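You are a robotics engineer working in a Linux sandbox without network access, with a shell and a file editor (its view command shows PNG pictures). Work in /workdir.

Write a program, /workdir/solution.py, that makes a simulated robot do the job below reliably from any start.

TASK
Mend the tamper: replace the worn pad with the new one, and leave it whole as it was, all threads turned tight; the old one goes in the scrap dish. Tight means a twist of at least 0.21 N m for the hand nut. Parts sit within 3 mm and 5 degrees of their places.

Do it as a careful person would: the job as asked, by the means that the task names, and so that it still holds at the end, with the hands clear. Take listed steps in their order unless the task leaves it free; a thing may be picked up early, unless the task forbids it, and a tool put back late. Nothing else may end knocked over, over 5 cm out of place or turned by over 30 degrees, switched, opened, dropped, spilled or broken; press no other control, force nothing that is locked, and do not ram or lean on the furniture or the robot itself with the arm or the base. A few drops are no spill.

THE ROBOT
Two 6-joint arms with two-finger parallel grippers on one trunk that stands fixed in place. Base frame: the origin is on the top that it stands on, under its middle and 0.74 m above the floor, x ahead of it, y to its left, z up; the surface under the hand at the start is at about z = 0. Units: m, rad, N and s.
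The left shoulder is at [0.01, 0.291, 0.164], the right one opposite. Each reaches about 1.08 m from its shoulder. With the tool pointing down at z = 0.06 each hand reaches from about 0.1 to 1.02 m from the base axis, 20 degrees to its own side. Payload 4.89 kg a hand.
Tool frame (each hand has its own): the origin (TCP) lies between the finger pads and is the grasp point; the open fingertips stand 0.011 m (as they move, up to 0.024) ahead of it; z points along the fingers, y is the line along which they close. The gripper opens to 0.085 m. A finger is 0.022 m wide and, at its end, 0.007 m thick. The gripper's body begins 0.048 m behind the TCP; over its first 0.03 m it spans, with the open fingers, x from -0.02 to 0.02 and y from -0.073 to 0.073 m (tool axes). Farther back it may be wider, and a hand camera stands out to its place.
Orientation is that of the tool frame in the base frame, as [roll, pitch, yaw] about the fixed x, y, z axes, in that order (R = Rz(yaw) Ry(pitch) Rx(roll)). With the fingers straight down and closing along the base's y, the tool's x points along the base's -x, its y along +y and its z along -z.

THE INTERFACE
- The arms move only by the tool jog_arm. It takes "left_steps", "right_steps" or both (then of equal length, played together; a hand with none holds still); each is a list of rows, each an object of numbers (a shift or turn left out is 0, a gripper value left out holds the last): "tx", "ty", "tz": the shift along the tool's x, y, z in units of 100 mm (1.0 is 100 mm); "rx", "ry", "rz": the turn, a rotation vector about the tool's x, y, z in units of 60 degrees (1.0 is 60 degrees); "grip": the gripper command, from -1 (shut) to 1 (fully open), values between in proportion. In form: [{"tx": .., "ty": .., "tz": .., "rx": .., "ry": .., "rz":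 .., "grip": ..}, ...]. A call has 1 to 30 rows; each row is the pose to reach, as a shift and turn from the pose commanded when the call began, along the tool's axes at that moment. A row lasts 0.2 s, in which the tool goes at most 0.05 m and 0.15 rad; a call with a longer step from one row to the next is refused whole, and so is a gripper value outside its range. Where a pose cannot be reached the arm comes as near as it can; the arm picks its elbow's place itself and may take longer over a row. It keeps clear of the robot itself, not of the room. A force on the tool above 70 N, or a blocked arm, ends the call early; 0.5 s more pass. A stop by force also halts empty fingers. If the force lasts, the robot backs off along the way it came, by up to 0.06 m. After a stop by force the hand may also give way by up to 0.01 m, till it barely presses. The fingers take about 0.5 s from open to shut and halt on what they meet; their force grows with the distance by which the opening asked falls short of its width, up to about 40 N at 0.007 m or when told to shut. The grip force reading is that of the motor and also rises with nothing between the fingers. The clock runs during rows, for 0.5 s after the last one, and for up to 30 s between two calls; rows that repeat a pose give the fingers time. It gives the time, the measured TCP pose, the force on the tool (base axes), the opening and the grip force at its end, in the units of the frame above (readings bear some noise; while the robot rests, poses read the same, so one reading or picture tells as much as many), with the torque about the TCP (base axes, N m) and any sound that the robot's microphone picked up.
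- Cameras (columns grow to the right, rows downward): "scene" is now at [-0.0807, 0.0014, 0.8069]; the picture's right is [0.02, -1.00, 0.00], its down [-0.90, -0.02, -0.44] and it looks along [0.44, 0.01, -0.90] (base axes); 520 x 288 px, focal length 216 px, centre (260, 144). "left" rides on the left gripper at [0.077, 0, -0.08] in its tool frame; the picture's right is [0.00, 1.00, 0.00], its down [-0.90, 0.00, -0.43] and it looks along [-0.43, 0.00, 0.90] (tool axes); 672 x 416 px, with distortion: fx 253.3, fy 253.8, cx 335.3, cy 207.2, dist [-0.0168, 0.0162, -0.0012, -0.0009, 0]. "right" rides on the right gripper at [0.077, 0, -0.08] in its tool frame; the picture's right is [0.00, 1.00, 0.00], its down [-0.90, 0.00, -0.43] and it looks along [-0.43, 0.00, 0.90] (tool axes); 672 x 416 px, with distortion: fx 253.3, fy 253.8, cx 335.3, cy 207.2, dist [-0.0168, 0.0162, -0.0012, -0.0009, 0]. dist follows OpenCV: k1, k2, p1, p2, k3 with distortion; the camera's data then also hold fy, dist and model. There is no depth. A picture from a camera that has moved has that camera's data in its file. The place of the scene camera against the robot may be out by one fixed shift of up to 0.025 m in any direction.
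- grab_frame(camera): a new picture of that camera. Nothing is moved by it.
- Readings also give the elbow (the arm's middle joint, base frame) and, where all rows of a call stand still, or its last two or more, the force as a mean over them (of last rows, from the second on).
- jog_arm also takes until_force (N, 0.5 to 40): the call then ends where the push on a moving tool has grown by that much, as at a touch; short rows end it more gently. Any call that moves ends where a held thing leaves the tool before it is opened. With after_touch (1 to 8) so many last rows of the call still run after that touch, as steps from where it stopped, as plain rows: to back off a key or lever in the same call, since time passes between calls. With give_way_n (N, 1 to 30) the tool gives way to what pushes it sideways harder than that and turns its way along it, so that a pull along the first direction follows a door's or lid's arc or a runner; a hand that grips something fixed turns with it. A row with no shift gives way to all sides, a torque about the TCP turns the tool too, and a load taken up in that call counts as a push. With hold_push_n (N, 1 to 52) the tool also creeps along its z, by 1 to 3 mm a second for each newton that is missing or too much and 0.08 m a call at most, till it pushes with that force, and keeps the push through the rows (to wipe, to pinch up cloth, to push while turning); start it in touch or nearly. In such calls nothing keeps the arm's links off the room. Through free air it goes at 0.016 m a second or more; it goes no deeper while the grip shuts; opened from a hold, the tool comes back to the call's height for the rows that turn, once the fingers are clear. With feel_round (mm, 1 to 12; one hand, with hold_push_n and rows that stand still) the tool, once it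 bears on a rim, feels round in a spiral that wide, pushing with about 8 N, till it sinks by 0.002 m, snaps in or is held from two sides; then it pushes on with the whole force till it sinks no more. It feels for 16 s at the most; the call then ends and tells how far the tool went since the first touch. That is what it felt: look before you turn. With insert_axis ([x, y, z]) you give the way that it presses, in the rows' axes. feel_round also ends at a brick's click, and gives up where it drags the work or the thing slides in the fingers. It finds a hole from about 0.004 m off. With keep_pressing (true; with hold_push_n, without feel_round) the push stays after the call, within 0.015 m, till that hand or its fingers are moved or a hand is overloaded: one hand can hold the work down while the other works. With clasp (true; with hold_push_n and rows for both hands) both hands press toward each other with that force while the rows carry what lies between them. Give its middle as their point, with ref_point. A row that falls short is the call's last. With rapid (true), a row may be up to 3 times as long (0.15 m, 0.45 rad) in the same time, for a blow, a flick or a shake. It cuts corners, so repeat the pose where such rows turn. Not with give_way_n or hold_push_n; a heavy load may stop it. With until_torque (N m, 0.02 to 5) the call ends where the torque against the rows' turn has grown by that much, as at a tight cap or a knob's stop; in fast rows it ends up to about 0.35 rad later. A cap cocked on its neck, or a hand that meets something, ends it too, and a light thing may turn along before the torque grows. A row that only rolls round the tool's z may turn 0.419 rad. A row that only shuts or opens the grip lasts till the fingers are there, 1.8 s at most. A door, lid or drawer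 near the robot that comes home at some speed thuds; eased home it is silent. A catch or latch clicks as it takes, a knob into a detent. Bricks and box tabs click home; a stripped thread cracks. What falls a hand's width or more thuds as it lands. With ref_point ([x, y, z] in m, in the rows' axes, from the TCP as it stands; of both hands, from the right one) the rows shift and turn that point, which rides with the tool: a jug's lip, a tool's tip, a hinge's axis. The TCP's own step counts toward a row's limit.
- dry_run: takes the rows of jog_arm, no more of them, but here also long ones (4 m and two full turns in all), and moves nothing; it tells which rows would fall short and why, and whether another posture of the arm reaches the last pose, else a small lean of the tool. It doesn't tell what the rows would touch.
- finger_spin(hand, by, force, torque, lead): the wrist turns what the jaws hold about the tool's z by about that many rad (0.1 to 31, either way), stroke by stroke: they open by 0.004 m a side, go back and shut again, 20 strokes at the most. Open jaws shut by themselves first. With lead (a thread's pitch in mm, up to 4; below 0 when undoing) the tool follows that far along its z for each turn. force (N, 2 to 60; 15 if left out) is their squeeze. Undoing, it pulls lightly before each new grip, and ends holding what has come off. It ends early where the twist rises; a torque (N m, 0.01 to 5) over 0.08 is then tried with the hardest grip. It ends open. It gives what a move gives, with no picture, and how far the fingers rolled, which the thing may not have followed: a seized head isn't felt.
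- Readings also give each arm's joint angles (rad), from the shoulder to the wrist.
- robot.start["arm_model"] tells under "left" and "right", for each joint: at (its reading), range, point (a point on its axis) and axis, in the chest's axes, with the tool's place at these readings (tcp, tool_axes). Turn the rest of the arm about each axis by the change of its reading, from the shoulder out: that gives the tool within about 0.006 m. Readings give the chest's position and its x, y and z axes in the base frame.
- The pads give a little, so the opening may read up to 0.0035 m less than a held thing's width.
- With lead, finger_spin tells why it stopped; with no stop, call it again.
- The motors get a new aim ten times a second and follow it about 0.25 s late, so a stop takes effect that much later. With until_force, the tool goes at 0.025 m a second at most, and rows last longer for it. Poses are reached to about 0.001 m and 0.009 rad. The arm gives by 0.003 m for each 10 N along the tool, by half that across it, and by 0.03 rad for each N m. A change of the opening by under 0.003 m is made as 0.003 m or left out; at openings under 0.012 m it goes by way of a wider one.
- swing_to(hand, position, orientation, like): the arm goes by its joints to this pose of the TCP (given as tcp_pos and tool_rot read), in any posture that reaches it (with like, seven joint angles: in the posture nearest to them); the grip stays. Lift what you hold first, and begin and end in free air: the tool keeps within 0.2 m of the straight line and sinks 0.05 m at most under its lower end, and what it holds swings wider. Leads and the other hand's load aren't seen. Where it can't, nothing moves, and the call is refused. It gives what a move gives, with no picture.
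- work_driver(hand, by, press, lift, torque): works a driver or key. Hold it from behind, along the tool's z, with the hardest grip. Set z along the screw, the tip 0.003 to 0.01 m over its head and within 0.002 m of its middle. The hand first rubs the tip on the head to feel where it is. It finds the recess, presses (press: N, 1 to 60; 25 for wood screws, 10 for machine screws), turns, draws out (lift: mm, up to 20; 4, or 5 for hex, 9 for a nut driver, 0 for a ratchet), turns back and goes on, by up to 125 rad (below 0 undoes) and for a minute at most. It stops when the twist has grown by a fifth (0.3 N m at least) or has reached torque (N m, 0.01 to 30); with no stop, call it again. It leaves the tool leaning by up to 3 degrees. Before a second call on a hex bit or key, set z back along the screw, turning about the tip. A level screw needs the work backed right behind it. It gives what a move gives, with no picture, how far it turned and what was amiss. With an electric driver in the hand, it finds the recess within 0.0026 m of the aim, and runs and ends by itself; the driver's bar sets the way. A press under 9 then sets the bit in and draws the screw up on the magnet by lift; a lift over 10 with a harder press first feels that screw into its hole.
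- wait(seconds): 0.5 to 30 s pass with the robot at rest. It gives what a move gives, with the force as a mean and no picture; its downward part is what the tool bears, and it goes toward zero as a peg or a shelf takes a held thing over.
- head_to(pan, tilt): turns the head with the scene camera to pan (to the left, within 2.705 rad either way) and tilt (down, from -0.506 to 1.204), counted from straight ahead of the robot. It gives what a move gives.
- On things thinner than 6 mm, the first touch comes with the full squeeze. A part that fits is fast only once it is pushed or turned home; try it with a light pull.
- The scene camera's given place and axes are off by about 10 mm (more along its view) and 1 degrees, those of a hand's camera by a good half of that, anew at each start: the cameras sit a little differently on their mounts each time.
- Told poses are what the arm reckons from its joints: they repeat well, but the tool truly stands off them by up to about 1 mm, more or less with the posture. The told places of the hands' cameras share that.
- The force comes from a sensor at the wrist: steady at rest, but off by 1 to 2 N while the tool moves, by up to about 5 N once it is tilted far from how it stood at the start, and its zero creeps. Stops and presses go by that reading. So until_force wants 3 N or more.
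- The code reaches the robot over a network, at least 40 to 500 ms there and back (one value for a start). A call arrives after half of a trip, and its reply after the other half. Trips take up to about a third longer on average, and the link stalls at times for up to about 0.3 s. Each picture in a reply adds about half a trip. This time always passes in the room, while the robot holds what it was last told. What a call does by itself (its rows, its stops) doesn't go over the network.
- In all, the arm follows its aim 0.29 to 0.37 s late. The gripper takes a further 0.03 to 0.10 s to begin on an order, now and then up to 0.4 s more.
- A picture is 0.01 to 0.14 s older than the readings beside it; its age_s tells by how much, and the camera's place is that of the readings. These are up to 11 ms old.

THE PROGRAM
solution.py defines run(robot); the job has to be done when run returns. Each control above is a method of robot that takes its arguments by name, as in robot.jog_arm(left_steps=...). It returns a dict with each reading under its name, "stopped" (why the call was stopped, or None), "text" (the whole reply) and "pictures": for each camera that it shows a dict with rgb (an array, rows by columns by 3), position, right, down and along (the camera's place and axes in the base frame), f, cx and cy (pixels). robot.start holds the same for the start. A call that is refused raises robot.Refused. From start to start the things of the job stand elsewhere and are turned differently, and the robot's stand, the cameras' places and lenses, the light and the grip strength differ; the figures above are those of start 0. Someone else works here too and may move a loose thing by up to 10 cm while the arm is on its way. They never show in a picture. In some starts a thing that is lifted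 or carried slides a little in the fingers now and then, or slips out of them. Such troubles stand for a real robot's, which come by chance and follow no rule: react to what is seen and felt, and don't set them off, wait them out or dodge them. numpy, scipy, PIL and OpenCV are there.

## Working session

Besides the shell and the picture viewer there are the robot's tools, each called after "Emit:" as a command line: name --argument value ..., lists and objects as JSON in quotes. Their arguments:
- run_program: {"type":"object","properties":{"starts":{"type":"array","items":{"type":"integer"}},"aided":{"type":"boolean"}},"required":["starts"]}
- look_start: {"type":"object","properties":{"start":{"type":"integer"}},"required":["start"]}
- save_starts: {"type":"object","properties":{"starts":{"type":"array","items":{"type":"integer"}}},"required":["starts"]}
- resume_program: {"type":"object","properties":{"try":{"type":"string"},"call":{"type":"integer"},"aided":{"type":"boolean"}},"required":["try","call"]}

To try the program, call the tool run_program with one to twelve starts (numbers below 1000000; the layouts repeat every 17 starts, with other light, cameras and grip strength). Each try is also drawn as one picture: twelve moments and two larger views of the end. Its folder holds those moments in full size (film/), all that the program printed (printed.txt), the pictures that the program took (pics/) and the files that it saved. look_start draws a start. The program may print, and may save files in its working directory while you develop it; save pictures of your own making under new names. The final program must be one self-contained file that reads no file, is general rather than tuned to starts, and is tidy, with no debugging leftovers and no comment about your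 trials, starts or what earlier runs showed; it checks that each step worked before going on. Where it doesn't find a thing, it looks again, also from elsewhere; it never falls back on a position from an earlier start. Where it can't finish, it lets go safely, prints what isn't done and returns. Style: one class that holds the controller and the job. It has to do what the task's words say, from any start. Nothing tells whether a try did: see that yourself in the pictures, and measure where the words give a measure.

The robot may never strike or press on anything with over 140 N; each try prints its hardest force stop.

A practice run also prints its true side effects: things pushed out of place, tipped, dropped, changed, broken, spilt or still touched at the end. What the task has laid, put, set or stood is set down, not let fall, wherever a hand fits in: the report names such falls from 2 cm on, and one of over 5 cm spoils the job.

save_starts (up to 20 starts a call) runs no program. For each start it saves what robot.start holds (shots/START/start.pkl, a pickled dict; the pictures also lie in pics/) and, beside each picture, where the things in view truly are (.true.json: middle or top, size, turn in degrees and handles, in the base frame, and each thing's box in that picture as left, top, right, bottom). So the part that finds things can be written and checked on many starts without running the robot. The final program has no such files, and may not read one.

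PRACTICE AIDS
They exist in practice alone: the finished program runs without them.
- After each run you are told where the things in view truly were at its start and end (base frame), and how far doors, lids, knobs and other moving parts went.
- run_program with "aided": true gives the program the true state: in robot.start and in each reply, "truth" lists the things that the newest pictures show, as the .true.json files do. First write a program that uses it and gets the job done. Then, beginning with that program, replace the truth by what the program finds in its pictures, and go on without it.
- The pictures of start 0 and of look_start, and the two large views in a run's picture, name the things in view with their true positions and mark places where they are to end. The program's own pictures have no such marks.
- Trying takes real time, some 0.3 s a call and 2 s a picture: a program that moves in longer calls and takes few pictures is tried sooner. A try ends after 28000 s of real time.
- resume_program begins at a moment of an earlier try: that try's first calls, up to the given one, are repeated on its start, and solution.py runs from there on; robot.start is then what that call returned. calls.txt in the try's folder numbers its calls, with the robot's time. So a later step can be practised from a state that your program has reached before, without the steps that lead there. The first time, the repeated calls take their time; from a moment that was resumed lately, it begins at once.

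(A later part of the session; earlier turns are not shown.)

```bash
cd /workdir && ls -la . src dev && wc -l src/*.py
```

```text
.:
total 92
drwxr-xr-x  9 agent agent  4096 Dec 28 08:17 .
drwxr-xr-x 22 root  root   4096 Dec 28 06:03 ..
drwxr-xr-x  2 agent agent  4096 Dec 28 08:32 dev
drwxr-xr-x  2 agent agent  4096 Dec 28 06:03 pics
drwxr-xr-x 26 agent agent  4096 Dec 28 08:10 runs
drwxr-xr-x 19 agent agent  4096 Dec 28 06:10 shots
-rw-r--r--  1 agent agent 51148 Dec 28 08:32 solution.py
drwxr-xr-x  2 agent agent  4096 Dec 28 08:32 src
drwxr-xr-x  3 agent agent  4096 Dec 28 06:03 start0
drwxr-xr-x  2 agent agent  4096 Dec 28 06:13 v

dev:
total 96
drwxr-xr-x 2 agent agent  4096 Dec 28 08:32 .
drwxr-xr-x 9 agent agent  4096 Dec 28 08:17 ..
-rw-r--r-- 1 agent agent  3635 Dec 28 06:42 base.py
-rw-r--r-- 1 agent agent   398 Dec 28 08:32 build.py
-rw-r--r-- 1 agent agent  2962 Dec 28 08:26 dims.py
-rw-r--r-- 1 agent agent 36497 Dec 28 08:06 layouts.pkl
-rw-r--r-- 1 agent agent  1598 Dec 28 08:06 layouts.py
-rw-r--r-- 1 agent agent   739 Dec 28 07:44 mont.py
-rw-r--r-- 1 agent agent  1589 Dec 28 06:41 t1.py
-rw-r--r-- 1 agent agent  1316 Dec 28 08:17 t2.py
-rw-r--r-- 1 agent agent   767 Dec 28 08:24 t3.py
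-rw-r--r-- 1 agent agent  1629 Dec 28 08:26 t4.py
-rw-r--r-- 1 agent agent  2970 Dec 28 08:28 t5.py
-rw-r--r-- 1 agent agent  1519 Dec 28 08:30 t6.py
-rw-r--r-- 1 agent agent  2847 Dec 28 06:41 vis0.py
-rw-r--r-- 1 agent agent  2719 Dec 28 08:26 vt.py

src:
total 68
drwxr-xr-x 2 agent agent  4096 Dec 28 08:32 .
drwxr-xr-x 9 agent agent  4096 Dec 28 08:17 ..
-rw-r--r-- 1 agent agent 11763 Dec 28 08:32 a_head.py
-rw-r--r-- 1 agent agent  2368 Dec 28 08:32 b0_init.py
-rw-r--r-- 1 agent agent  8185 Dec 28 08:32 b_vision.py
-rw-r--r-- 1 agent agent  9548 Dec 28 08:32 c_plan.py
-rw-r--r-- 1 agent agent  4474 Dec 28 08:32 d_move.py
-rw-r--r-- 1 agent agent 14810 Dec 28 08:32 e_job.py
  278 src/a_head.py
   51 src/b0_init.py
  153 src/b_vision.py
  152 src/c_plan.py
   99 src/d_move.py
  320 src/e_job.py
 1053 total
```

```bash
cd /workdir && cat src/a_head.py src/b0_init.py src/b_vision.py
```

```text
"""Mend the tamper: take it apart, swap the worn pad for the new one, and build it up again.

Every thing is modelled by a few boxes and cylinders. The models are fitted to the outlines in the
hand cameras' pictures, and the arm's ways are planned round them. Poses are 4 x 4 matrices in the
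base frame; units are m, rad, N and N m.
"""
from itertools import chain, islice, product
from types import SimpleNamespace as Record

import cv2
import numpy as np
from numpy.linalg import inv, norm
from scipy.optimize import least_squares
from scipy.spatial.distance import cdist
from scipy.spatial.transform import Rotation

PI = np.pi
UP = np.array([0.0, 0.0, 1.0])
SIDE = {'left': 1, 'right': -1}
X, Y, Z, ROLL, PITCH, YAW = range(6)

# Mixes of red, green and blue in which a thing stands out from the grey table.
RED = np.array([0.5, -1.0, 0.5])
YELLOW = np.array([0.0, 1.0, -1.0])
BLUE = np.array([-0.6, 0.0, 0.6])
LIGHT = np.array([0.33, 0.33, 0.33])
PAPER = np.array([0.5, 0.5, -0.5])

# The table, seen from above, as cells.
CELL = 0.004
PLAN = np.stack(np.meshgrid(np.arange(-0.1, 0.86, CELL), np.arange(-0.6, 0.72, CELL), indexing='ij'), -1)

STUDS = (-0.135, 0.135)
SEATS = (-0.084, -0.028, 0.028, 0.084)
STUD_TOP = 0.118
THREAD_PITCH = 0.00125
SNUG, TIGHT = 0.22, 0.4

PINCH = 0.0127  # how far ahead of the TCP the fingers bear on a part
PLAY = 0.018  # how much wider than a part the fingers open
ROLL_LIMIT = 2.95
LEANS = (0.0, 0.3, 0.55, 0.8, -0.4, 1.15)
TURNS = np.arange(-6, 6) * PI / 6
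LOOK_HEIGHT = 0.24
STATIONS = ((0.42, 0.2), (0.42, -0.2), (0.32, 0.0), (0.52, 0.4), (0.52, -0.4), (0.58, 0.0))
GOOD_FIT = 0.55
TRIES = 6


def frame(x=0.0, y=0.0, z=0.0, roll=0.0, pitch=0.0, yaw=0.0):
    pose = np.eye(4)
    pose[:3, :3] = Rotation.from_euler('xyz', [roll, pitch, yaw]).as_matrix()
    pose[:3, 3] = x, y, z
    return pose


def carry(pose, points):
    """Points given in a pose's own frame, in the frame that the pose (or each of many) is given in."""
    return points @ np.swapaxes(pose[..., :3, :3], -1, -2) + pose[..., None, :3, 3]


def tool_pose(x, y, z, heading, lean=0.0):
    """Fingers down, the camera toward heading; a lean lifts the camera's side."""
    return frame(x, y, z, PI, -lean, heading)


def raised(pose, by=0.0, to=-np.inf):
    return frame(z=max(by, to - pose[2, 3])) @ pose


def heading_of(pose):
    return np.arctan2(pose[1, 0], pose[0, 0])


def box(length, width, bottom, top, colour=None, at=np.eye(4)):
    half = np.array([length, width, top - bottom]) / 2
    return Record(pose=at @ frame(z=(bottom + top) / 2), half=half, round=False, colour=colour,
                  corners=half * list(product((-1, 1), repeat=3)))


def drum(diameter, bottom, top, colour=None, at=np.eye(4)):
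    half = np.array([diameter, diameter, top - bottom]) / 2
    rims = [(np.cos(a), np.sin(a), end) for a in np.arange(48) * PI / 24 for end in (-1, 1)]
    return Record(pose=at @ frame(z=(bottom + top) / 2), half=half, round=True, colour=colour, corners=half * rims)


def holes(diameter, height, colour, places=(0.0,)):
    return [drum(diameter, height, height, -colour, frame(x)) for x in places]


def thing(name, solids, rests=(np.eye(4),), round=False, width=None, pinch=None):
    """A model. It can lie in any of its rests, is gripped across its width at the height pinch."""
    return Record(name=name, solids=solids, rests=rests, round=round, width=width, pinch=pinch,
                  pose=None, home=None, on_tamper=None)


def plate_model():
    solids = [box(0.319, 0.0897, 0, 0.015, -LIGHT), box(0.2356, 0.0642, 0.015, 0.022, BLUE)]
    for x in STUDS:
        solids += [drum(0.02, 0.015, 0.052, at=frame(x)), drum(0.009, 0.052, STUD_TOP, at=frame(x))]
    return thing('tamper', solids)


def nut_model():
    solids = [drum(0.0297, 0.0067, 0.017, RED), drum(0.016, 0, 0.0067), *holes(0.0078, 0.017, RED)]
    rests = np.eye(4), frame(z=0.017, pitch=PI), frame(-0.0118, z=0.015, pitch=PI / 2)
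    return thing('hand nut', solids, rests, True, 0.03, 0.0133)


def spacer_model():
    solids = [drum(0.022, 0, 0.024, YELLOW), *holes(0.011, 0.024, LIGHT)]
    return thing('spacer', solids, (np.eye(4), frame(-0.012, z=0.011, pitch=PI / 2)), True, 0.022, 0.015)


def pad_model(name, colour):
    solids = [drum(0.044, 0, 0.0187, colour), drum(0.014, 0.0187, 0.061)]
    return thing(name, solids, (np.eye(4), frame(-0.008, z=0.026, pitch=1.92)), True, 0.014, 0.042)


def top_bar_model():
    solids = [box(0.304, 0.03, 0.0139, 0.014, LIGHT), box(0.304, 0.03, 0, 0.014), *holes(0.0104, 0.014, LIGHT, STUDS)]
    return thing('top bar', solids, width=0.03, pinch=0.0133)


def guide_bar_model():
    solids = [box(0.304, 0.03, 0, 0.012, YELLOW), *holes(0.0092, 0.012, YELLOW, STUDS),
              *holes(0.015, 0.012, YELLOW, SEATS)]
    return thing('guide bar', solids, width=0.03, pinch=0.0128)


def dish_model():
    return thing('scrap dish', [box(0.139, 0.1095, 0, 0.026, RED)])


def leaflet_model():
    return thing('leaflet', [box(0.42, 0.002, 0, 0.282, colour, frame(y=0.0965 * side, roll=0.349 * side))
                             for side, colour in ((-1, PAPER), (1, None))])


def robot_model(shoulders):
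    solids = [drum(0.11, 0, 0.12), box(0.2, 0.08, 0.05, 0.8, at=frame(-0.07))]
    for x, y, z in shoulders:
        solids += [drum(0.16, 0, 0.1, at=frame(x, y)), drum(0.13, 0.1, z + 0.08, at=frame(x, y))]
    return thing('robot', solids)


def upright(part):
    return part.pose[2, 2] > 0.95


def distance(points, things):
    """How far each point is from the nearest of the things, 0.15 m at most; below 0 inside of one."""
    flat = points.reshape(-1, 3)
    low, high = flat.min(0), flat.max(0)
    nearest = np.full(len(flat), 0.15)
    for item in things:
        for solid in item.solids:
            pose = item.pose @ solid.pose
            middle = pose[:3, 3]
            if solid.half[2] == 0 or norm(middle - middle.clip(low, high)) > norm(solid.half) + 0.15:
                continue
            x, y, z = np.abs(pose[:3, :3].T @ (flat - middle).T)
            if solid.round:
                out = np.array([np.hypot(x, y) - solid.half[0], z - solid.half[2]])
            else:
                out = np.array([x, y, z]) - solid.half[:, None]
            nearest = np.minimum(nearest, norm(out.clip(0), axis=0) + out.max(0).clip(None, 0))
    return nearest.reshape(points.shape[:-1])


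def gripper_balls(gap):
    """The gripper with its camera as balls (x, y, z, radius) in the tool frame."""
    tip = 0.024 - 0.013 * (gap / 0.085) ** 2.2
    balls = [(0, 0, z, 0.04) for z in (-0.095, -0.135, -0.175)] + [(0.078, 0, -0.1, 0.032), (0.05, 0, -0.125, 0.03)]
    for side in (-1, 1):
        balls += [(x, side * (gap / 2 + 0.004), tip - z, 0.0055)
                  for x in (-0.0065, 0, 0.0065) for z in np.arange(0.0045, 0.04, 0.007)]
        balls += [(0, side * (gap / 2 + 0.016), tip - 0.046, 0.017), (0, side * (gap / 3 + 0.026), tip - 0.068, 0.021),
                  (0, side * 0.036, -0.08, 0.024)]
    return np.array(balls)


def load_balls(part):
    """A part as balls (x, y, z, radius) in its own frame."""
    balls = []
    for solid in part.solids:
        radius = solid.half[1]
        ends = np.diag(solid.half - radius)[solid.half.argmax()]
        if solid.half[2] > 0.001:
            for share in np.linspace(-1, 1, 1 + int(np.ceil(2 * norm(ends) / radius))):
                balls.append([*solid.pose[:3, 3] + share * ends, radius])
    return np.array(balls)


def camera_of(view):
    return view.told @ view.mount


def project(view, points, remount=np.eye(4)):
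    """The pixels at which a view shows points; remount is a trial change of the camera's seat."""
    local = carry(inv(camera_of(view) @ remount), points)
    depth = np.where(local[..., 2] > 0.005, local[..., 2], np.nan)
    x, y = local[..., 0] / depth, local[..., 1] / depth
    k1, k2, p1, p2, k3 = view.dist
    r2 = x * x + y * y
    radial = 1 + r2 * (k1 + r2 * (k2 + r2 * k3))
    bent = np.stack([x * radial + 2 * p1 * x * y + p2 * (r2 + 2 * x * x),
                     y * radial + 2 * p2 * x * y + p1 * (r2 + 2 * y * y)], -1)
    return bent * view.focal + view.centre


def colours_at(view, pixels):
    """The colours at a table of pixels; not a number outside of the picture."""
    where = np.nan_to_num(pixels, nan=-9).clip(-9, 9999).astype(np.float32)
    return cv2.remap(view.rgb, where, None, cv2.INTER_LINEAR, borderValue=(np.nan,) * 3)


def from_above(view, height):
    """The view as a plan of the table, true for all that lies at this height."""
    return colours_at(view, project(view, np.dstack([PLAN, np.full(PLAN.shape[:2], height)])))


def walk_round(corners, flat, count):
    """Evenly spread points on the outline that corners have when they are seen at the places flat.

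    Also gives, for each point, one just ahead of it.
    """
    hull = cv2.convexHull(flat.astype(np.float32), returnPoints=False).ravel()
    hull = np.append(hull, hull[0])
    run = np.append(0, norm(np.diff(np.arctan(flat[hull]), axis=0), axis=1).cumsum())
    count = count or int(np.clip(run[-1] / 0.008, 16, 160))
    stations = (np.arange(count) + 0.5) * run[-1] / count
    return [np.stack([np.interp(stations + lead, run, axis) for axis in corners[hull].T], -1)
            for lead in (0, run[-1] * 1e-4)]


def outward(points, ahead):
    step = ahead[:, :2] - points[:, :2]
    return step[:, ::-1] * (1, -1) / norm(step, axis=1, keepdims=True)


def find_edges(view, colour, pixels, normals, reach):
    """How far along each normal the colour falls off most steeply; not a number where it does not."""
    steps = np.arange(-reach - 1, reach + 1.01, 0.25)
    profile = colours_at(view, pixels[:, None] + steps[:, None] * normals[:, None]) @ colour
    fall = np.nan_to_num(profile[:, :-6] - profile[:, 6:])
    fall = (fall[:, :-2] + fall[:, 1:-1] + fall[:, 2:]) / 3
    best = fall.argmax(1)
    inner = best.clip(1, fall.shape[1] - 2)
    before, peak, after = (fall[np.arange(len(fall)), inner + shift] for shift in (-1, 0, 1))
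    offset = steps[inner + 4] + 0.125 * (before - after) / np.minimum(before - 2 * peak + after, -1e-9)
    return np.where((best == inner) & (peak > 0.06), offset, np.nan)


def likely_poses(things, view, turns, count):
    """Shifts and turns on the table that lay the things' outlines on colour steps in the view, best first."""
    score = np.zeros((len(turns), *PLAN.shape[:2]), np.float32)
    for item in things:
        for solid in item.solids:
            if solid.colour is None or solid.half[2] == 0:
                continue
            corners = carry(item.pose @ solid.pose, solid.corners)
            low, high = corners[:, 2].min(), corners[:, 2].max()
            if high - low > 0.1:
                corners, high = corners[corners[:, 2] < low + 0.01], low
            inside, foot, top = ((from_above(view, z) @ solid.colour).astype(np.float32)
                                 for z in ((low + high) / 2, low, high))
            outside = np.fmin(foot, top)
            points, ahead = walk_round(corners, corners[:, :2], 12 if solid.round else 28)
            probes = points[:, None, :2] + outward(points, ahead)[:, None] * [[-0.005], [0.006]]
            for sheet, turn in zip(score, turns):
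                for near, far in np.rint(-probes @ frame(yaw=turn)[:2, :2].T / CELL).astype(int):
                    sheet += np.fmax(np.roll(inside, near, (0, 1)) - np.roll(outside, far, (0, 1)), 0).clip(0, 0.2)
    best = cv2.GaussianBlur(score.max(0), (3, 3), 0.6)
    for _ in range(count):
        cell = np.unravel_index(best.argmax(), best.shape)
        best[norm(PLAN - PLAN[cell], axis=-1) < 0.03] = 0
        yield frame(*PLAN[cell], yaw=turns[score[:, cell[0], cell[1]].argmax()])


class Mender:
    """The controller and the job. A step that goes wrong raises RuntimeError and is tried again."""

    def __init__(self, robot):
        self.robot = robot
        self.reading = start = robot.start
        self.hand = None  # the hand at work; the other one is parked
        self.held = None
        self.grasp = None  # the held part's pose in the tool frame
        self.grey = {}
        self.mount = {hand: np.eye(4) for hand in SIDE}  # how each camera sits off its told place
        self.camera_to_tool = {hand: inv(self.camera_pose(start['pictures'][hand])) @ self.tool(hand) for hand in SIDE}
        self.shoulder = {hand: np.add(start['chest position'], start['arm_model'][hand]['point'][0]) for hand in SIDE}
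        self.parking = {hand: tool_pose(0.5, 0.2 * side, 0.8, PI, -1.0) for hand, side in SIDE.items()}
        self.bare = None
        self.reserved = {}

        self.body = robot_model(self.shoulder.values())
        self.body.pose = np.eye(4)
        self.tamper, self.dish, self.leaflet = plate_model(), dish_model(), leaflet_model()
        self.new_pad = pad_model('new pad', LIGHT)
        self.pads = [self.mounted(pad_model('pad', LIGHT), x, 0.015) for x in SEATS]
        self.guide_bar = self.mounted(guide_bar_model(), 0, 0.052)
        self.spacers = [self.mounted(spacer_model(), x, 0.064) for x in STUDS]
        self.top_bar = self.mounted(top_bar_model(), 0, 0.088)
        self.nuts = [self.mounted(nut_model(), x, 0.102) for x in STUDS]
        self.parts = [self.new_pad, *self.pads, self.guide_bar, *self.spacers, self.top_bar, *self.nuts]

    # What is where

    @staticmethod
    def mounted(part, x, z):
        part.home = part.on_tamper = frame(x, 0, z)
        return part

    def known(self):
        return [item for item in (self.body, self.tamper, self.dish, self.leaflet, *self.parts) if item.pose is not None]

    def update_poses(self):
        """The parts on the tamper go where the tamper goes."""
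        for part in self.parts:
            if part.on_tamper is not None:
                part.pose = None if self.tamper.pose is None else self.tamper.pose @ part.on_tamper

    def read(self, name, hand=None):
        return self.reading[f'{hand or self.hand}_{name}']

    def tool(self, hand=None):
        return frame(*self.read('tcp_pos', hand), *self.read('tool_rot', hand))

    # Seeing

    def look(self):
        """A view from the working hand's camera, with its colours set against those of the table."""
        picture = self.robot.grab_frame(camera=self.hand)['pictures'][self.hand]
        rgb = np.asarray(picture['rgb'], np.float32)
        if self.hand not in self.grey:
            level = rgb.mean(2)
            self.grey[self.hand] = np.median(rgb[(level > 40) & (level < 200) & (np.ptp(rgb, axis=2) < 0.3 * level)], 0)
        told = self.camera_pose(picture)
        return Record(rgb=rgb / self.grey[self.hand], told=told, mount=self.mount[self.hand],
                      tool=told @ self.camera_to_tool[self.hand], gap=self.read('finger_gap'),
                      focal=(picture['f'], picture.get('fy', picture['f'])), centre=(picture['cx'], picture['cy']),
                      dist=picture.get('dist', np.zeros(5)))

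    @staticmethod
    def camera_pose(picture):
        pose = frame(*picture['position'])
        axes = np.array([picture['right'], picture['down'], picture['along']]).T
        pose[:3, :3] = Rotation.from_matrix(axes).as_matrix()
        return pose

    def in_sight(self, view, points):
        """Which of the points lie in the picture, hidden neither by the gripper nor by a known thing."""
        pixels = project(view, points)
        seen = ((pixels > 4) & (pixels < np.array(view.rgb.shape[1::-1]) - 5)).all(1)
        rays = camera_of(view)[:3, 3] - points
        lengths = norm(rays, axis=1, keepdims=True)
        rays /= lengths
        balls = gripper_balls(view.gap)
        balls = balls[balls[:, 0] < 0.04]
        offsets = carry(view.tool, balls[:, :3]) - points[:, None]
        along = np.einsum('pbi,pi->pb', offsets, rays).clip(0, lengths)
        seen &= (norm(offsets - along[..., None] * rays[:, None], axis=2) > balls[:, 3] + 0.001).all(1)
        if seen.any():
            way = points[seen, None] + (lengths[seen] * np.geomspace(0.012, 0.9, 48))[..., None] * rays[seen, None]
            seen[seen] = distance(way, self.known()).min(1) > -0.0004
        return seen

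    def trace(self, things, view, reach):
        """The things' outline points in sight, and the pixel and normal of the edge found within reach of each."""
        traced = [np.zeros((0, 7))]
        for item in things:
            for solid in item.solids:
                corners = carry(item.pose @ solid.pose, solid.corners)
                local = carry(inv(camera_of(view)), corners)
                if solid.colour is None or local[:, 2].min() < 0.01:
                    continue
                points, ahead = walk_round(corners, local[:, :2] / local[:, 2:], None)
                pixels = project(view, points)
                normals = outward(pixels, project(view, ahead))
                span = np.ceil(np.clip(reach * view.focal[0] / local[:, 2].mean(), 2, 30))
                offsets = find_edges(view, solid.colour, pixels, normals, span)
                traced.append(np.hstack([points, pixels + offsets[:, None] * normals, normals]))
        traced = np.vstack(traced)
        return traced[self.in_sight(view, traced[:, :3])]

    def fit(self, things, views, slack, free=(X, Y, YAW), axes=None, calibrate=False):
        """Move the things as one, freely in the given ways of the axes, till their outlines meet the views' edges.

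        With calibrate, the camera's seat on the hand is fitted too. Gives the share of the outlines that was met.
        """
        free = [*free, *range(6, 12)] if calibrate else list(free)
        axes = frame(*things[0].pose[:3, 3]) if axes is None else axes
        scale = np.array([1, 1, 1, 20, 20, 20, 1, 1, 1, 2, 2, 2])[free] * 0.01

        def changes(values):
            full = np.zeros(12)
            full[free] = values * scale
            return axes @ frame(*full[:6]) @ inv(axes), frame(*full[6:])

        def misses(values):
            move, remount = changes(values)
            return np.concatenate([((project(view, carry(move, t[:, :3]), remount) - t[:, 3:5]) * t[:, 5:]).sum(1)
                                   for view, t in zip(views, traces)] + [values])

        for reach in slack * np.array([1, 0.6, 0.3, 0.1, 0]):
            traces = [t[np.isfinite(t[:, 3])] for t in (self.trace(things, view, reach) for view in views)]
            solution = least_squares(misses, np.zeros(len(free)), loss='cauchy', f_scale=0.5 + 150 * reach, max_nfev=12)
            move, remount = changes(solution.x)
            for item in things:
                item.pose = move @ item.pose
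            views[0].mount[:] = views[0].mount @ remount
            self.update_poses()
        return self.agreement(things, views)

    def agreement(self, things, views):
        """The share of the things' outlines in sight that lies on edges; low where little of them is in sight."""
        met = []
        for view in views:
            t = self.trace(things, view, 0)
            met += list(norm(project(view, t[:, :3]) - t[:, 3:5], axis=1) < 1.1)
        return sum(met) / (len(met) + 4)

    def refine(self, item, views, slack=0.006, calibrate=False):
        """Fit a thing that stands on the table; it keeps its pose unless the views bear out the new one."""
        before = item.pose
        things = [item] + [nut for nut in self.nuts if item is self.tamper and nut.on_tamper is not None]
        free = (X, Y) if item.round and upright(item) else (X, Y, YAW)
        quality = self.fit(things, views, slack, free, calibrate=calibrate)
        if quality < GOOD_FIT and not calibrate:
            item.pose = before
            self.update_poses()
        return quality

    def recognise(self, item, view):
        """Search one view for a thing, in each way that it can lie. Tells whether it is there."""
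        last = item.pose
        others = [other for other in self.known() if other is not item and other.on_tamper is None]
        middle = -PI / 2 if last is None else heading_of(last)
        found = []
        for rest in item.rests:
            item.pose = rest
            self.update_poses()
            if item.round:
                turns = [0.0] if abs(rest[2, 2]) > 0.95 else TURNS
            else:
                turns = middle + np.arange(-30, 30) * PI / 60
            things = [item] + [nut for nut in self.nuts if item is self.tamper and nut.on_tamper is not None]
            for place in list(likely_poses(things, view, turns, 5)):
                item.pose = place @ rest
                self.update_poses()
                if distance(carry(item.pose, item.solids[0].pose[None, :3, 3]), others)[0] > 0.004:
                    found.append((self.refine(item, [view], 0.012) + 0.1 * upright(item), item.pose))
        quality, pose = max(found, key=lambda entry: entry[0], default=(0, None))
        item.pose = pose if quality > GOOD_FIT + 0.15 else last
        self.update_poses()
        return item.pose is not last

    def overviews(self, near=None):
        """Go from one high station to the next, the nearest first, and give the view from each."""
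        stations = STATIONS if near is None else sorted(STATIONS, key=lambda station: norm(station - near[:2, 3]))
        for x, y in stations:
            hands = [self.hand] if self.held else sorted(SIDE, key=lambda hand: hand != self.hand)
            if self.approach([(hand, tool_pose(x, y, 0.38, PI, 0.45), []) for hand in hands]) is not None:
                yield self.look()

    def find(self, item, views=()):
        """Find a thing anew: in the views at hand, else from the high stations."""
        for view in chain(views, self.overviews(item.pose)):
            if self.recognise(item, view):
                return
        raise RuntimeError(f'the {item.name} is nowhere to be seen')

    def map_table(self, views):
        """Mark the cells where some view shows the bare table."""
        bare = np.zeros(PLAN.shape[:2], np.uint8)
        for view in views:
            plan = cv2.blur(from_above(view, 0), (2, 2))
            level = plan.mean(2)
            bare |= (level > 0.45) & (level < 1.8) & (np.ptp(plan, axis=2) < 0.13 * level)
        self.bare = cv2.erode(cv2.medianBlur(bare, 5), np.ones((7, 7))).astype(bool)
```

```bash
cd /workdir && cat src/c_plan.py src/d_move.py
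```

```text
    # Planning

    def arm(self, hand, poses):
        """For each tool pose: balls round the arm's links, the wrist's roll, and whether the arm can take it."""
        side, shoulder = SIDE[hand], self.shoulder[hand]
        axis = poses[:, :3, 2]
        wrist = poses[:, :3, 3] - 0.242 * axis
        x, y, _ = (wrist - shoulder).T
        radius = np.hypot(x, y).clip(0.134)
        azimuth = np.arctan2(y, x) + side * np.arcsin(0.1333 / radius)
        ahead = np.stack([np.cos(azimuth), np.sin(azimuth), 0 * azimuth], 1)
        inward = side * np.cross(ahead, UP)
        link = side * np.cross(inward, axis)
        link /= norm(link, axis=1, keepdims=True)
        forearm_end = wrist - 0.1 * link - 0.127 * inward
        reach, rise = ((forearm_end - shoulder) * ahead).sum(1), forearm_end[:, 2] - shoulder[2]
        span = np.hypot(reach, rise)
        slope = np.arctan2(rise, reach) + np.arccos(((0.425 ** 2 + span ** 2 - 0.392 ** 2) / (0.85 * span)).clip(-1, 1))
        elbow = shoulder + 0.425 * (np.cos(slope)[:, None] * ahead + np.sin(slope)[:, None] * UP)
        centres = ([shoulder + out * inward for out in (0.07, 0.11, 0.15)]
                   + [shoulder + 0.138 * inward + share * (elbow - shoulder) for share in (0.2, 0.4, 0.6, 0.8, 1)]
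                   + [elbow + share * (forearm_end - elbow) for share in (0.25, 0.5, 0.75, 1)]
                   + [wrist - 0.1 * link, wrist])
        roll = np.arctan2((poses[:, :3, 1] * link).sum(1), -(poses[:, :3, 0] * link).sum(1))
        able = (radius > 0.21) & (span < 0.805) & (np.abs(roll) < ROLL_LIMIT) & (axis[:, 2] < -0.3)
        return Record(centres=np.stack(centres, 1), radii=np.array([0.08] * 3 + [0.06] * 11), roll=roll, able=able)

    def clearance(self, hand, poses, gap, skip=None, laden=False):
        """For each tool pose, the room left round the arm, the gripper and, if laden, the held part."""
        poses = np.asarray(poses)
        things = [item for item in self.known() if item is not skip and item is not self.held]
        arm = self.arm(hand, poses)
        other = next(name for name in SIDE if name != hand)
        parked = self.arm(other, self.parking[other][None])
        balls = gripper_balls(gap)
        if laden and self.held:
            load = load_balls(self.held)
            balls = np.vstack([balls, np.hstack([carry(self.grasp, load[:, :3]), load[:, 3:]])])
        centres, radii = carry(poses, balls[:, :3]), balls[:, 3]
        links = np.hstack([arm.centres[:, :7], parked.centres.repeat(len(poses), 0)])
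        apart = norm(centres[:, :, None] - links[:, None], axis=3) - np.append(arm.radii[:7], parked.radii)
        over_table = np.where(radii > 0.01, centres[..., 2], np.inf)
        room = (np.minimum.reduce([distance(centres, things), apart.min(2), over_table]) - radii).min(1)
        arm_room = (distance(arm.centres, [item for item in things if item is not self.body]) - arm.radii).min(1)
        return np.where(arm.able, np.minimum(room, arm_room), -1)

    def line(self, hand, start, end, step=0.04):
        """Tool poses, a row apart, straight from start to end; the wrist rolls the way round that is open to it."""
        normal = np.cross(start[:3, 2], end[:3, 2])
        swing = normal * np.arctan2(norm(normal), start[:3, 2] @ end[:3, 2]) / max(norm(normal), 1e-9)
        twist = heading_of((Rotation.from_rotvec(swing).as_matrix() @ start[:3, :3]).T @ end[:3, :3])
        shift = end[:3, 3] - start[:3, 3]
        for turn in (twist, twist - np.copysign(2 * PI, twist)):
            count = int(np.ceil(max(norm(shift) / step, np.hypot(norm(swing), turn) / 0.125, 1)))
            share = np.arange(1, count + 1)[:, None] / count
            poses = np.tile(np.eye(4), (count, 1, 1))
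            poses[:, :3, :3] = (Rotation.from_rotvec(share * swing).as_matrix() @ start[:3, :3]
                                @ Rotation.from_rotvec(share * turn * UP).as_matrix())
            poses[:, :3, 3] = start[:3, 3] + share * shift
            if np.abs(np.diff(self.arm(hand, np.array([start, *poses])).roll)).max() < PI:
                break
        return list(poses)

    def route(self, hand, start, end):
        """Tool poses from start to end that keep clear of everything, or None."""
        gap = self.read('finger_gap', hand)
        at_start, at_end = self.clearance(hand, [start, end], gap, laden=True)
        if at_end < 0:
            return None
        ways = [[]]
        for height in (0.19, 0.28, 0.42):
            first, last = raised(start, to=height), raised(end, to=height)
            ways.append([first, last])
            for pose in (first, last):
                ways.append([first, frame(*(0.34, 0.05 * SIDE[hand]) - pose[:2, 3]) @ pose, last])
        for way in ways:
            stops = [start, *way, end]
            poses = [pose for a, b in zip(stops, stops[1:]) if not np.allclose(a, b) for pose in self.line(hand, a, b)]
            poses = poses or [end]
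            if self.clearance(hand, poses, gap, laden=True).min() > min(0.012, at_start, at_end) - 0.002:
                return poses
        return None

    def ranked(self, options, gap, skip=None):
        """Options (cost, hand, tool pose, more) that are clear, as (hand, tool pose, more), the handiest first."""
        scored = []
        for hand in SIDE:
            own = [option for option in options if option[1] == hand]
            if not own:
                continue
            poses = np.array([option[2] for option in own])
            room = self.clearance(hand, poses, gap, skip)
            rolls = self.arm(hand, np.array([self.tool(hand), *poses])).roll
            far = norm(poses[:, :3, 3] - self.shoulder[hand], axis=1)
            costs = (60 * (0.015 - room).clip(0) + 0.08 * np.abs(rolls[1:] - rolls[0]) + 0.04 * np.abs(rolls[1:])
                     + 6 * (far - 0.68).clip(0) + 6 * (0.28 - far).clip(0) + 0.5 * (hand != self.hand))
            scored += [(option[0] + cost, option[1:]) for option, cost, free in zip(own, costs, room) if free > 0.001]
        return [option for _, option in sorted(scored, key=lambda entry: entry[0])]

    def grips(self, part):
        """Tool poses that grip a part with the fingers closing level, each with its cost."""
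        if part.round and abs(part.pose[2, 2]) > 0.95:
            headings = heading_of(self.tamper.pose) + TURNS
        else:
            along = part.pose[:2, 2 if part.round else 0]
            headings = np.arctan2(along[1], along[0]) + np.array([0, PI])
        x, y, z = carry(part.pose, part.pinch * UP[None])[0]
        for heading, lean in product(headings, LEANS):
            lowest = 0.0025 + 0.01 * np.cos(lean) + 0.011 * abs(np.sin(lean))
            yield 2.5 * abs(lean), tool_pose(x, y, max(z, lowest), heading, lean) @ frame(z=-PINCH)

    def spots(self, part, near):
        """Upright poses for a part on the bare table, well clear of all else, each with its cost; best first."""
        turns = [0.0] if part.round else TURNS
        cells = PLAN[::6, ::6].reshape(-1, 2)
        cells = cells[(cells[:, 0] > 0.1) & (cells[:, 0] < 0.62) & (np.abs(cells[:, 1]) < 0.45)]
        poses = np.repeat([frame(yaw=heading_of(part.pose) + turn) for turn in turns], len(cells), 0)
        poses[:, :2, 3] = np.tile(cells, (len(turns), 1))
        balls = load_balls(part)[::2]
        points = carry(poses, balls[:, :3])
        others = [item for item in self.known() if item is not part]
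        others += [ghost for name, ghost in self.reserved.items() if name != part.name]
        room = (distance(points, others) - balls[:, 3]).min(1)
        index = np.rint((points[..., :2] - PLAN[0, 0]) / CELL).astype(int).clip(0, np.array(PLAN.shape[:2]) - 1)
        usable = (room > 0.018) & self.bare[index[..., 0], index[..., 1]].all(1)
        cramped = (0.3 - cdist(poses[:, :2, 3], [shoulder[:2] for shoulder in self.shoulder.values()])).clip(0).sum(1)
        cramped += (0.18 - norm(poses[:, :2, 3], axis=1)).clip(0)
        costs = (3 * norm(poses[:, :2, 3] - near[:2, 3], axis=1) + 15 * (0.055 - room).clip(0) + 15 * cramped
                 + 0.15 * np.abs(np.repeat(turns, len(cells))))
        return [(costs[i], poses[i]) for i in costs.argsort() if usable[i]]

    def places(self, part, target):
        """Poses in which a part may end on the tamper, in the dish or (with no target) on the table, with costs."""
        if target is self.tamper:
            places = [(0, target.pose @ part.home)]
        elif target is self.dish:
            places = [(0, target.pose @ frame(z=0.004))]
        else:
            places = self.spots(part, part.pose if part.home is None else self.tamper.pose @ part.home)
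            places = places[:12] + places[12:300:12]
        return [(cost, pose @ frame(yaw=turn)) for cost, pose in places for turn in (TURNS if part.round else [0])]

    def strokes(self, hand, pose, sense):
        """Clear rolls of the wrist about a tool pose's axis as options; each holds its first pose and the others."""
        rolls = np.arange(-15, 16) * 0.19 * sense
        poses = [pose @ frame(yaw=roll) for roll in rolls - self.arm(hand, pose[None]).roll[0]]
        nut = min(self.nuts, key=lambda nut: norm(nut.pose[:3, 3] - pose[:3, 3]))
        clear = self.clearance(hand, poses, nut.width + PLAY, nut) > 0.002
        return [(0.15 * (30 - size), hand, poses[first], poses[first + 2:first + size + 1:2])
                for size in (30, 26, 22, 18, 14, 10) for first in range(0, 31 - size, 2)
                if clear[first:first + size + 1].all()]

    # Moving

    def jog(self, rows, **guard):
        """Play rows on the working hand. Tells whether the guard (until_force or the like) stopped them."""
        rows = [{key: float(value) for key, value in row.items()} for row in rows]
        self.reading = self.robot.jog_arm(**{f'{self.hand}_steps': rows}, **guard)
        if self.held:
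            self.held.pose = self.tool() @ self.grasp
            if abs(self.read('finger_gap') - self.held.width) > 0.004:
                part, self.held = self.held, None
                raise RuntimeError(f'the {part.name} slipped out of the fingers')
        stopped = self.reading['stopped']
        if stopped and not guard:
            raise RuntimeError(stopped)
        return bool(stopped)

    def rows_to(self, poses):
        """Rows for tool poses, in whole steps of the arm's aim, which goes by millimetres and half degrees."""
        def axes(angles):
            return Rotation.from_euler('xyz', np.round(np.array(angles) * 360 / PI) * PI / 360)

        back = axes(self.read('tool_rot')).inv()
        rows = []
        for pose in poses:
            shift = back.apply(np.round(pose[:3, 3] - self.read('tcp_pos'), 3))
            turn = (back * axes(Rotation.from_matrix(pose[:3, :3]).as_euler('xyz'))).as_rotvec()
            rows.append(dict(zip(('tx', 'ty', 'tz', 'rx', 'ry', 'rz'), map(float, (*shift * 10, *turn * 3 / PI)))))
        return rows

    def follow(self, poses, **guard):
        """Go through tool poses and come to rest at the last. Tells whether the guard stopped the move."""
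        poses = [*poses, poses[-1]]
        for first in range(0, len(poses), 23):
            if self.jog(self.rows_to(poses[first:first + 23]), **guard):
                return True
        if not guard and norm(self.tool()[:3, 3] - poses[-1][:3, 3]) > 0.008:
            raise RuntimeError('the arm fell short of its aim')
        return False

    def move(self, pose, step=0.04, **guard):
        return self.follow(self.line(self.hand, self.tool(), pose, step), **guard)

    def settle(self, pose):
        """Go to a pose in free air, as exactly as the arm's steps allow."""
        self.move(pose)
        for _ in range(2):
            if max(abs(value) for value in self.rows_to([pose])[0].values()) > 1e-4:
                self.follow([pose])

    def rise(self, by, step=0.04, **guard):
        """Go straight up or down from the pose last asked for, keeping any strain to the side as it is."""
        count = int(np.ceil(abs(by) / step))
        shift = self.tool()[2, :3] * by * 10
        rows = [dict(zip(('tx', 'ty', 'tz'), shift * i / count)) for i in range(1, count + 1)]
        return self.jog(rows + rows[-1:], **guard)

    def roll(self, angle, pitch=0.0, step=0.41, **guard):
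        """Roll the wrist clockwise by angle, going ahead by pitch for each turn."""
        count = int(np.ceil(abs(angle) / step))
        turned = angle * np.arange(1, count + 1) / count
        rows = [dict(rz=a * 3 / PI, tz=a / (2 * PI) * pitch * 10) for a in turned]
        return self.jog(rows + rows[-1:], **guard)

    def set_gap(self, gap):
        self.jog([dict(grip=min(gap / 0.0425 - 1, 1))])

    def push(self):
        """The upward force on the tool."""
        return self.read('wrist_force')[2]

    def park(self):
        if self.hand:
            poses = self.route(self.hand, self.tool(), self.parking[self.hand])
            self.follow(poses or self.line(self.hand, self.tool(), self.parking[self.hand]))
            self.hand = None

    def in_reach(self, poses):
        """Whether the robot itself finds these tool poses, one after the other, in reach."""
        stride = len(poses) // 28 + 1
        try:
            reply = self.robot.dry_run(**{f'{self.hand}_steps': self.rows_to(poses[::-1][::stride][::-1])})
        except self.robot.Refused:
            return False
        return 'fall short' not in reply['text']

    def approach(self, options):
        """Go to the first of the options (hand, pose, later poses) that can be carried out, and give it; else None."""
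        for hand, pose, later in islice(options, 24):
            poses = self.route(hand, self.tool(hand), pose)
            if poses is None:
                continue
            if hand != self.hand:
                self.park()
                self.hand = hand
            if self.in_reach(poses + later):
                self.follow(poses)
                return later
        return None
```

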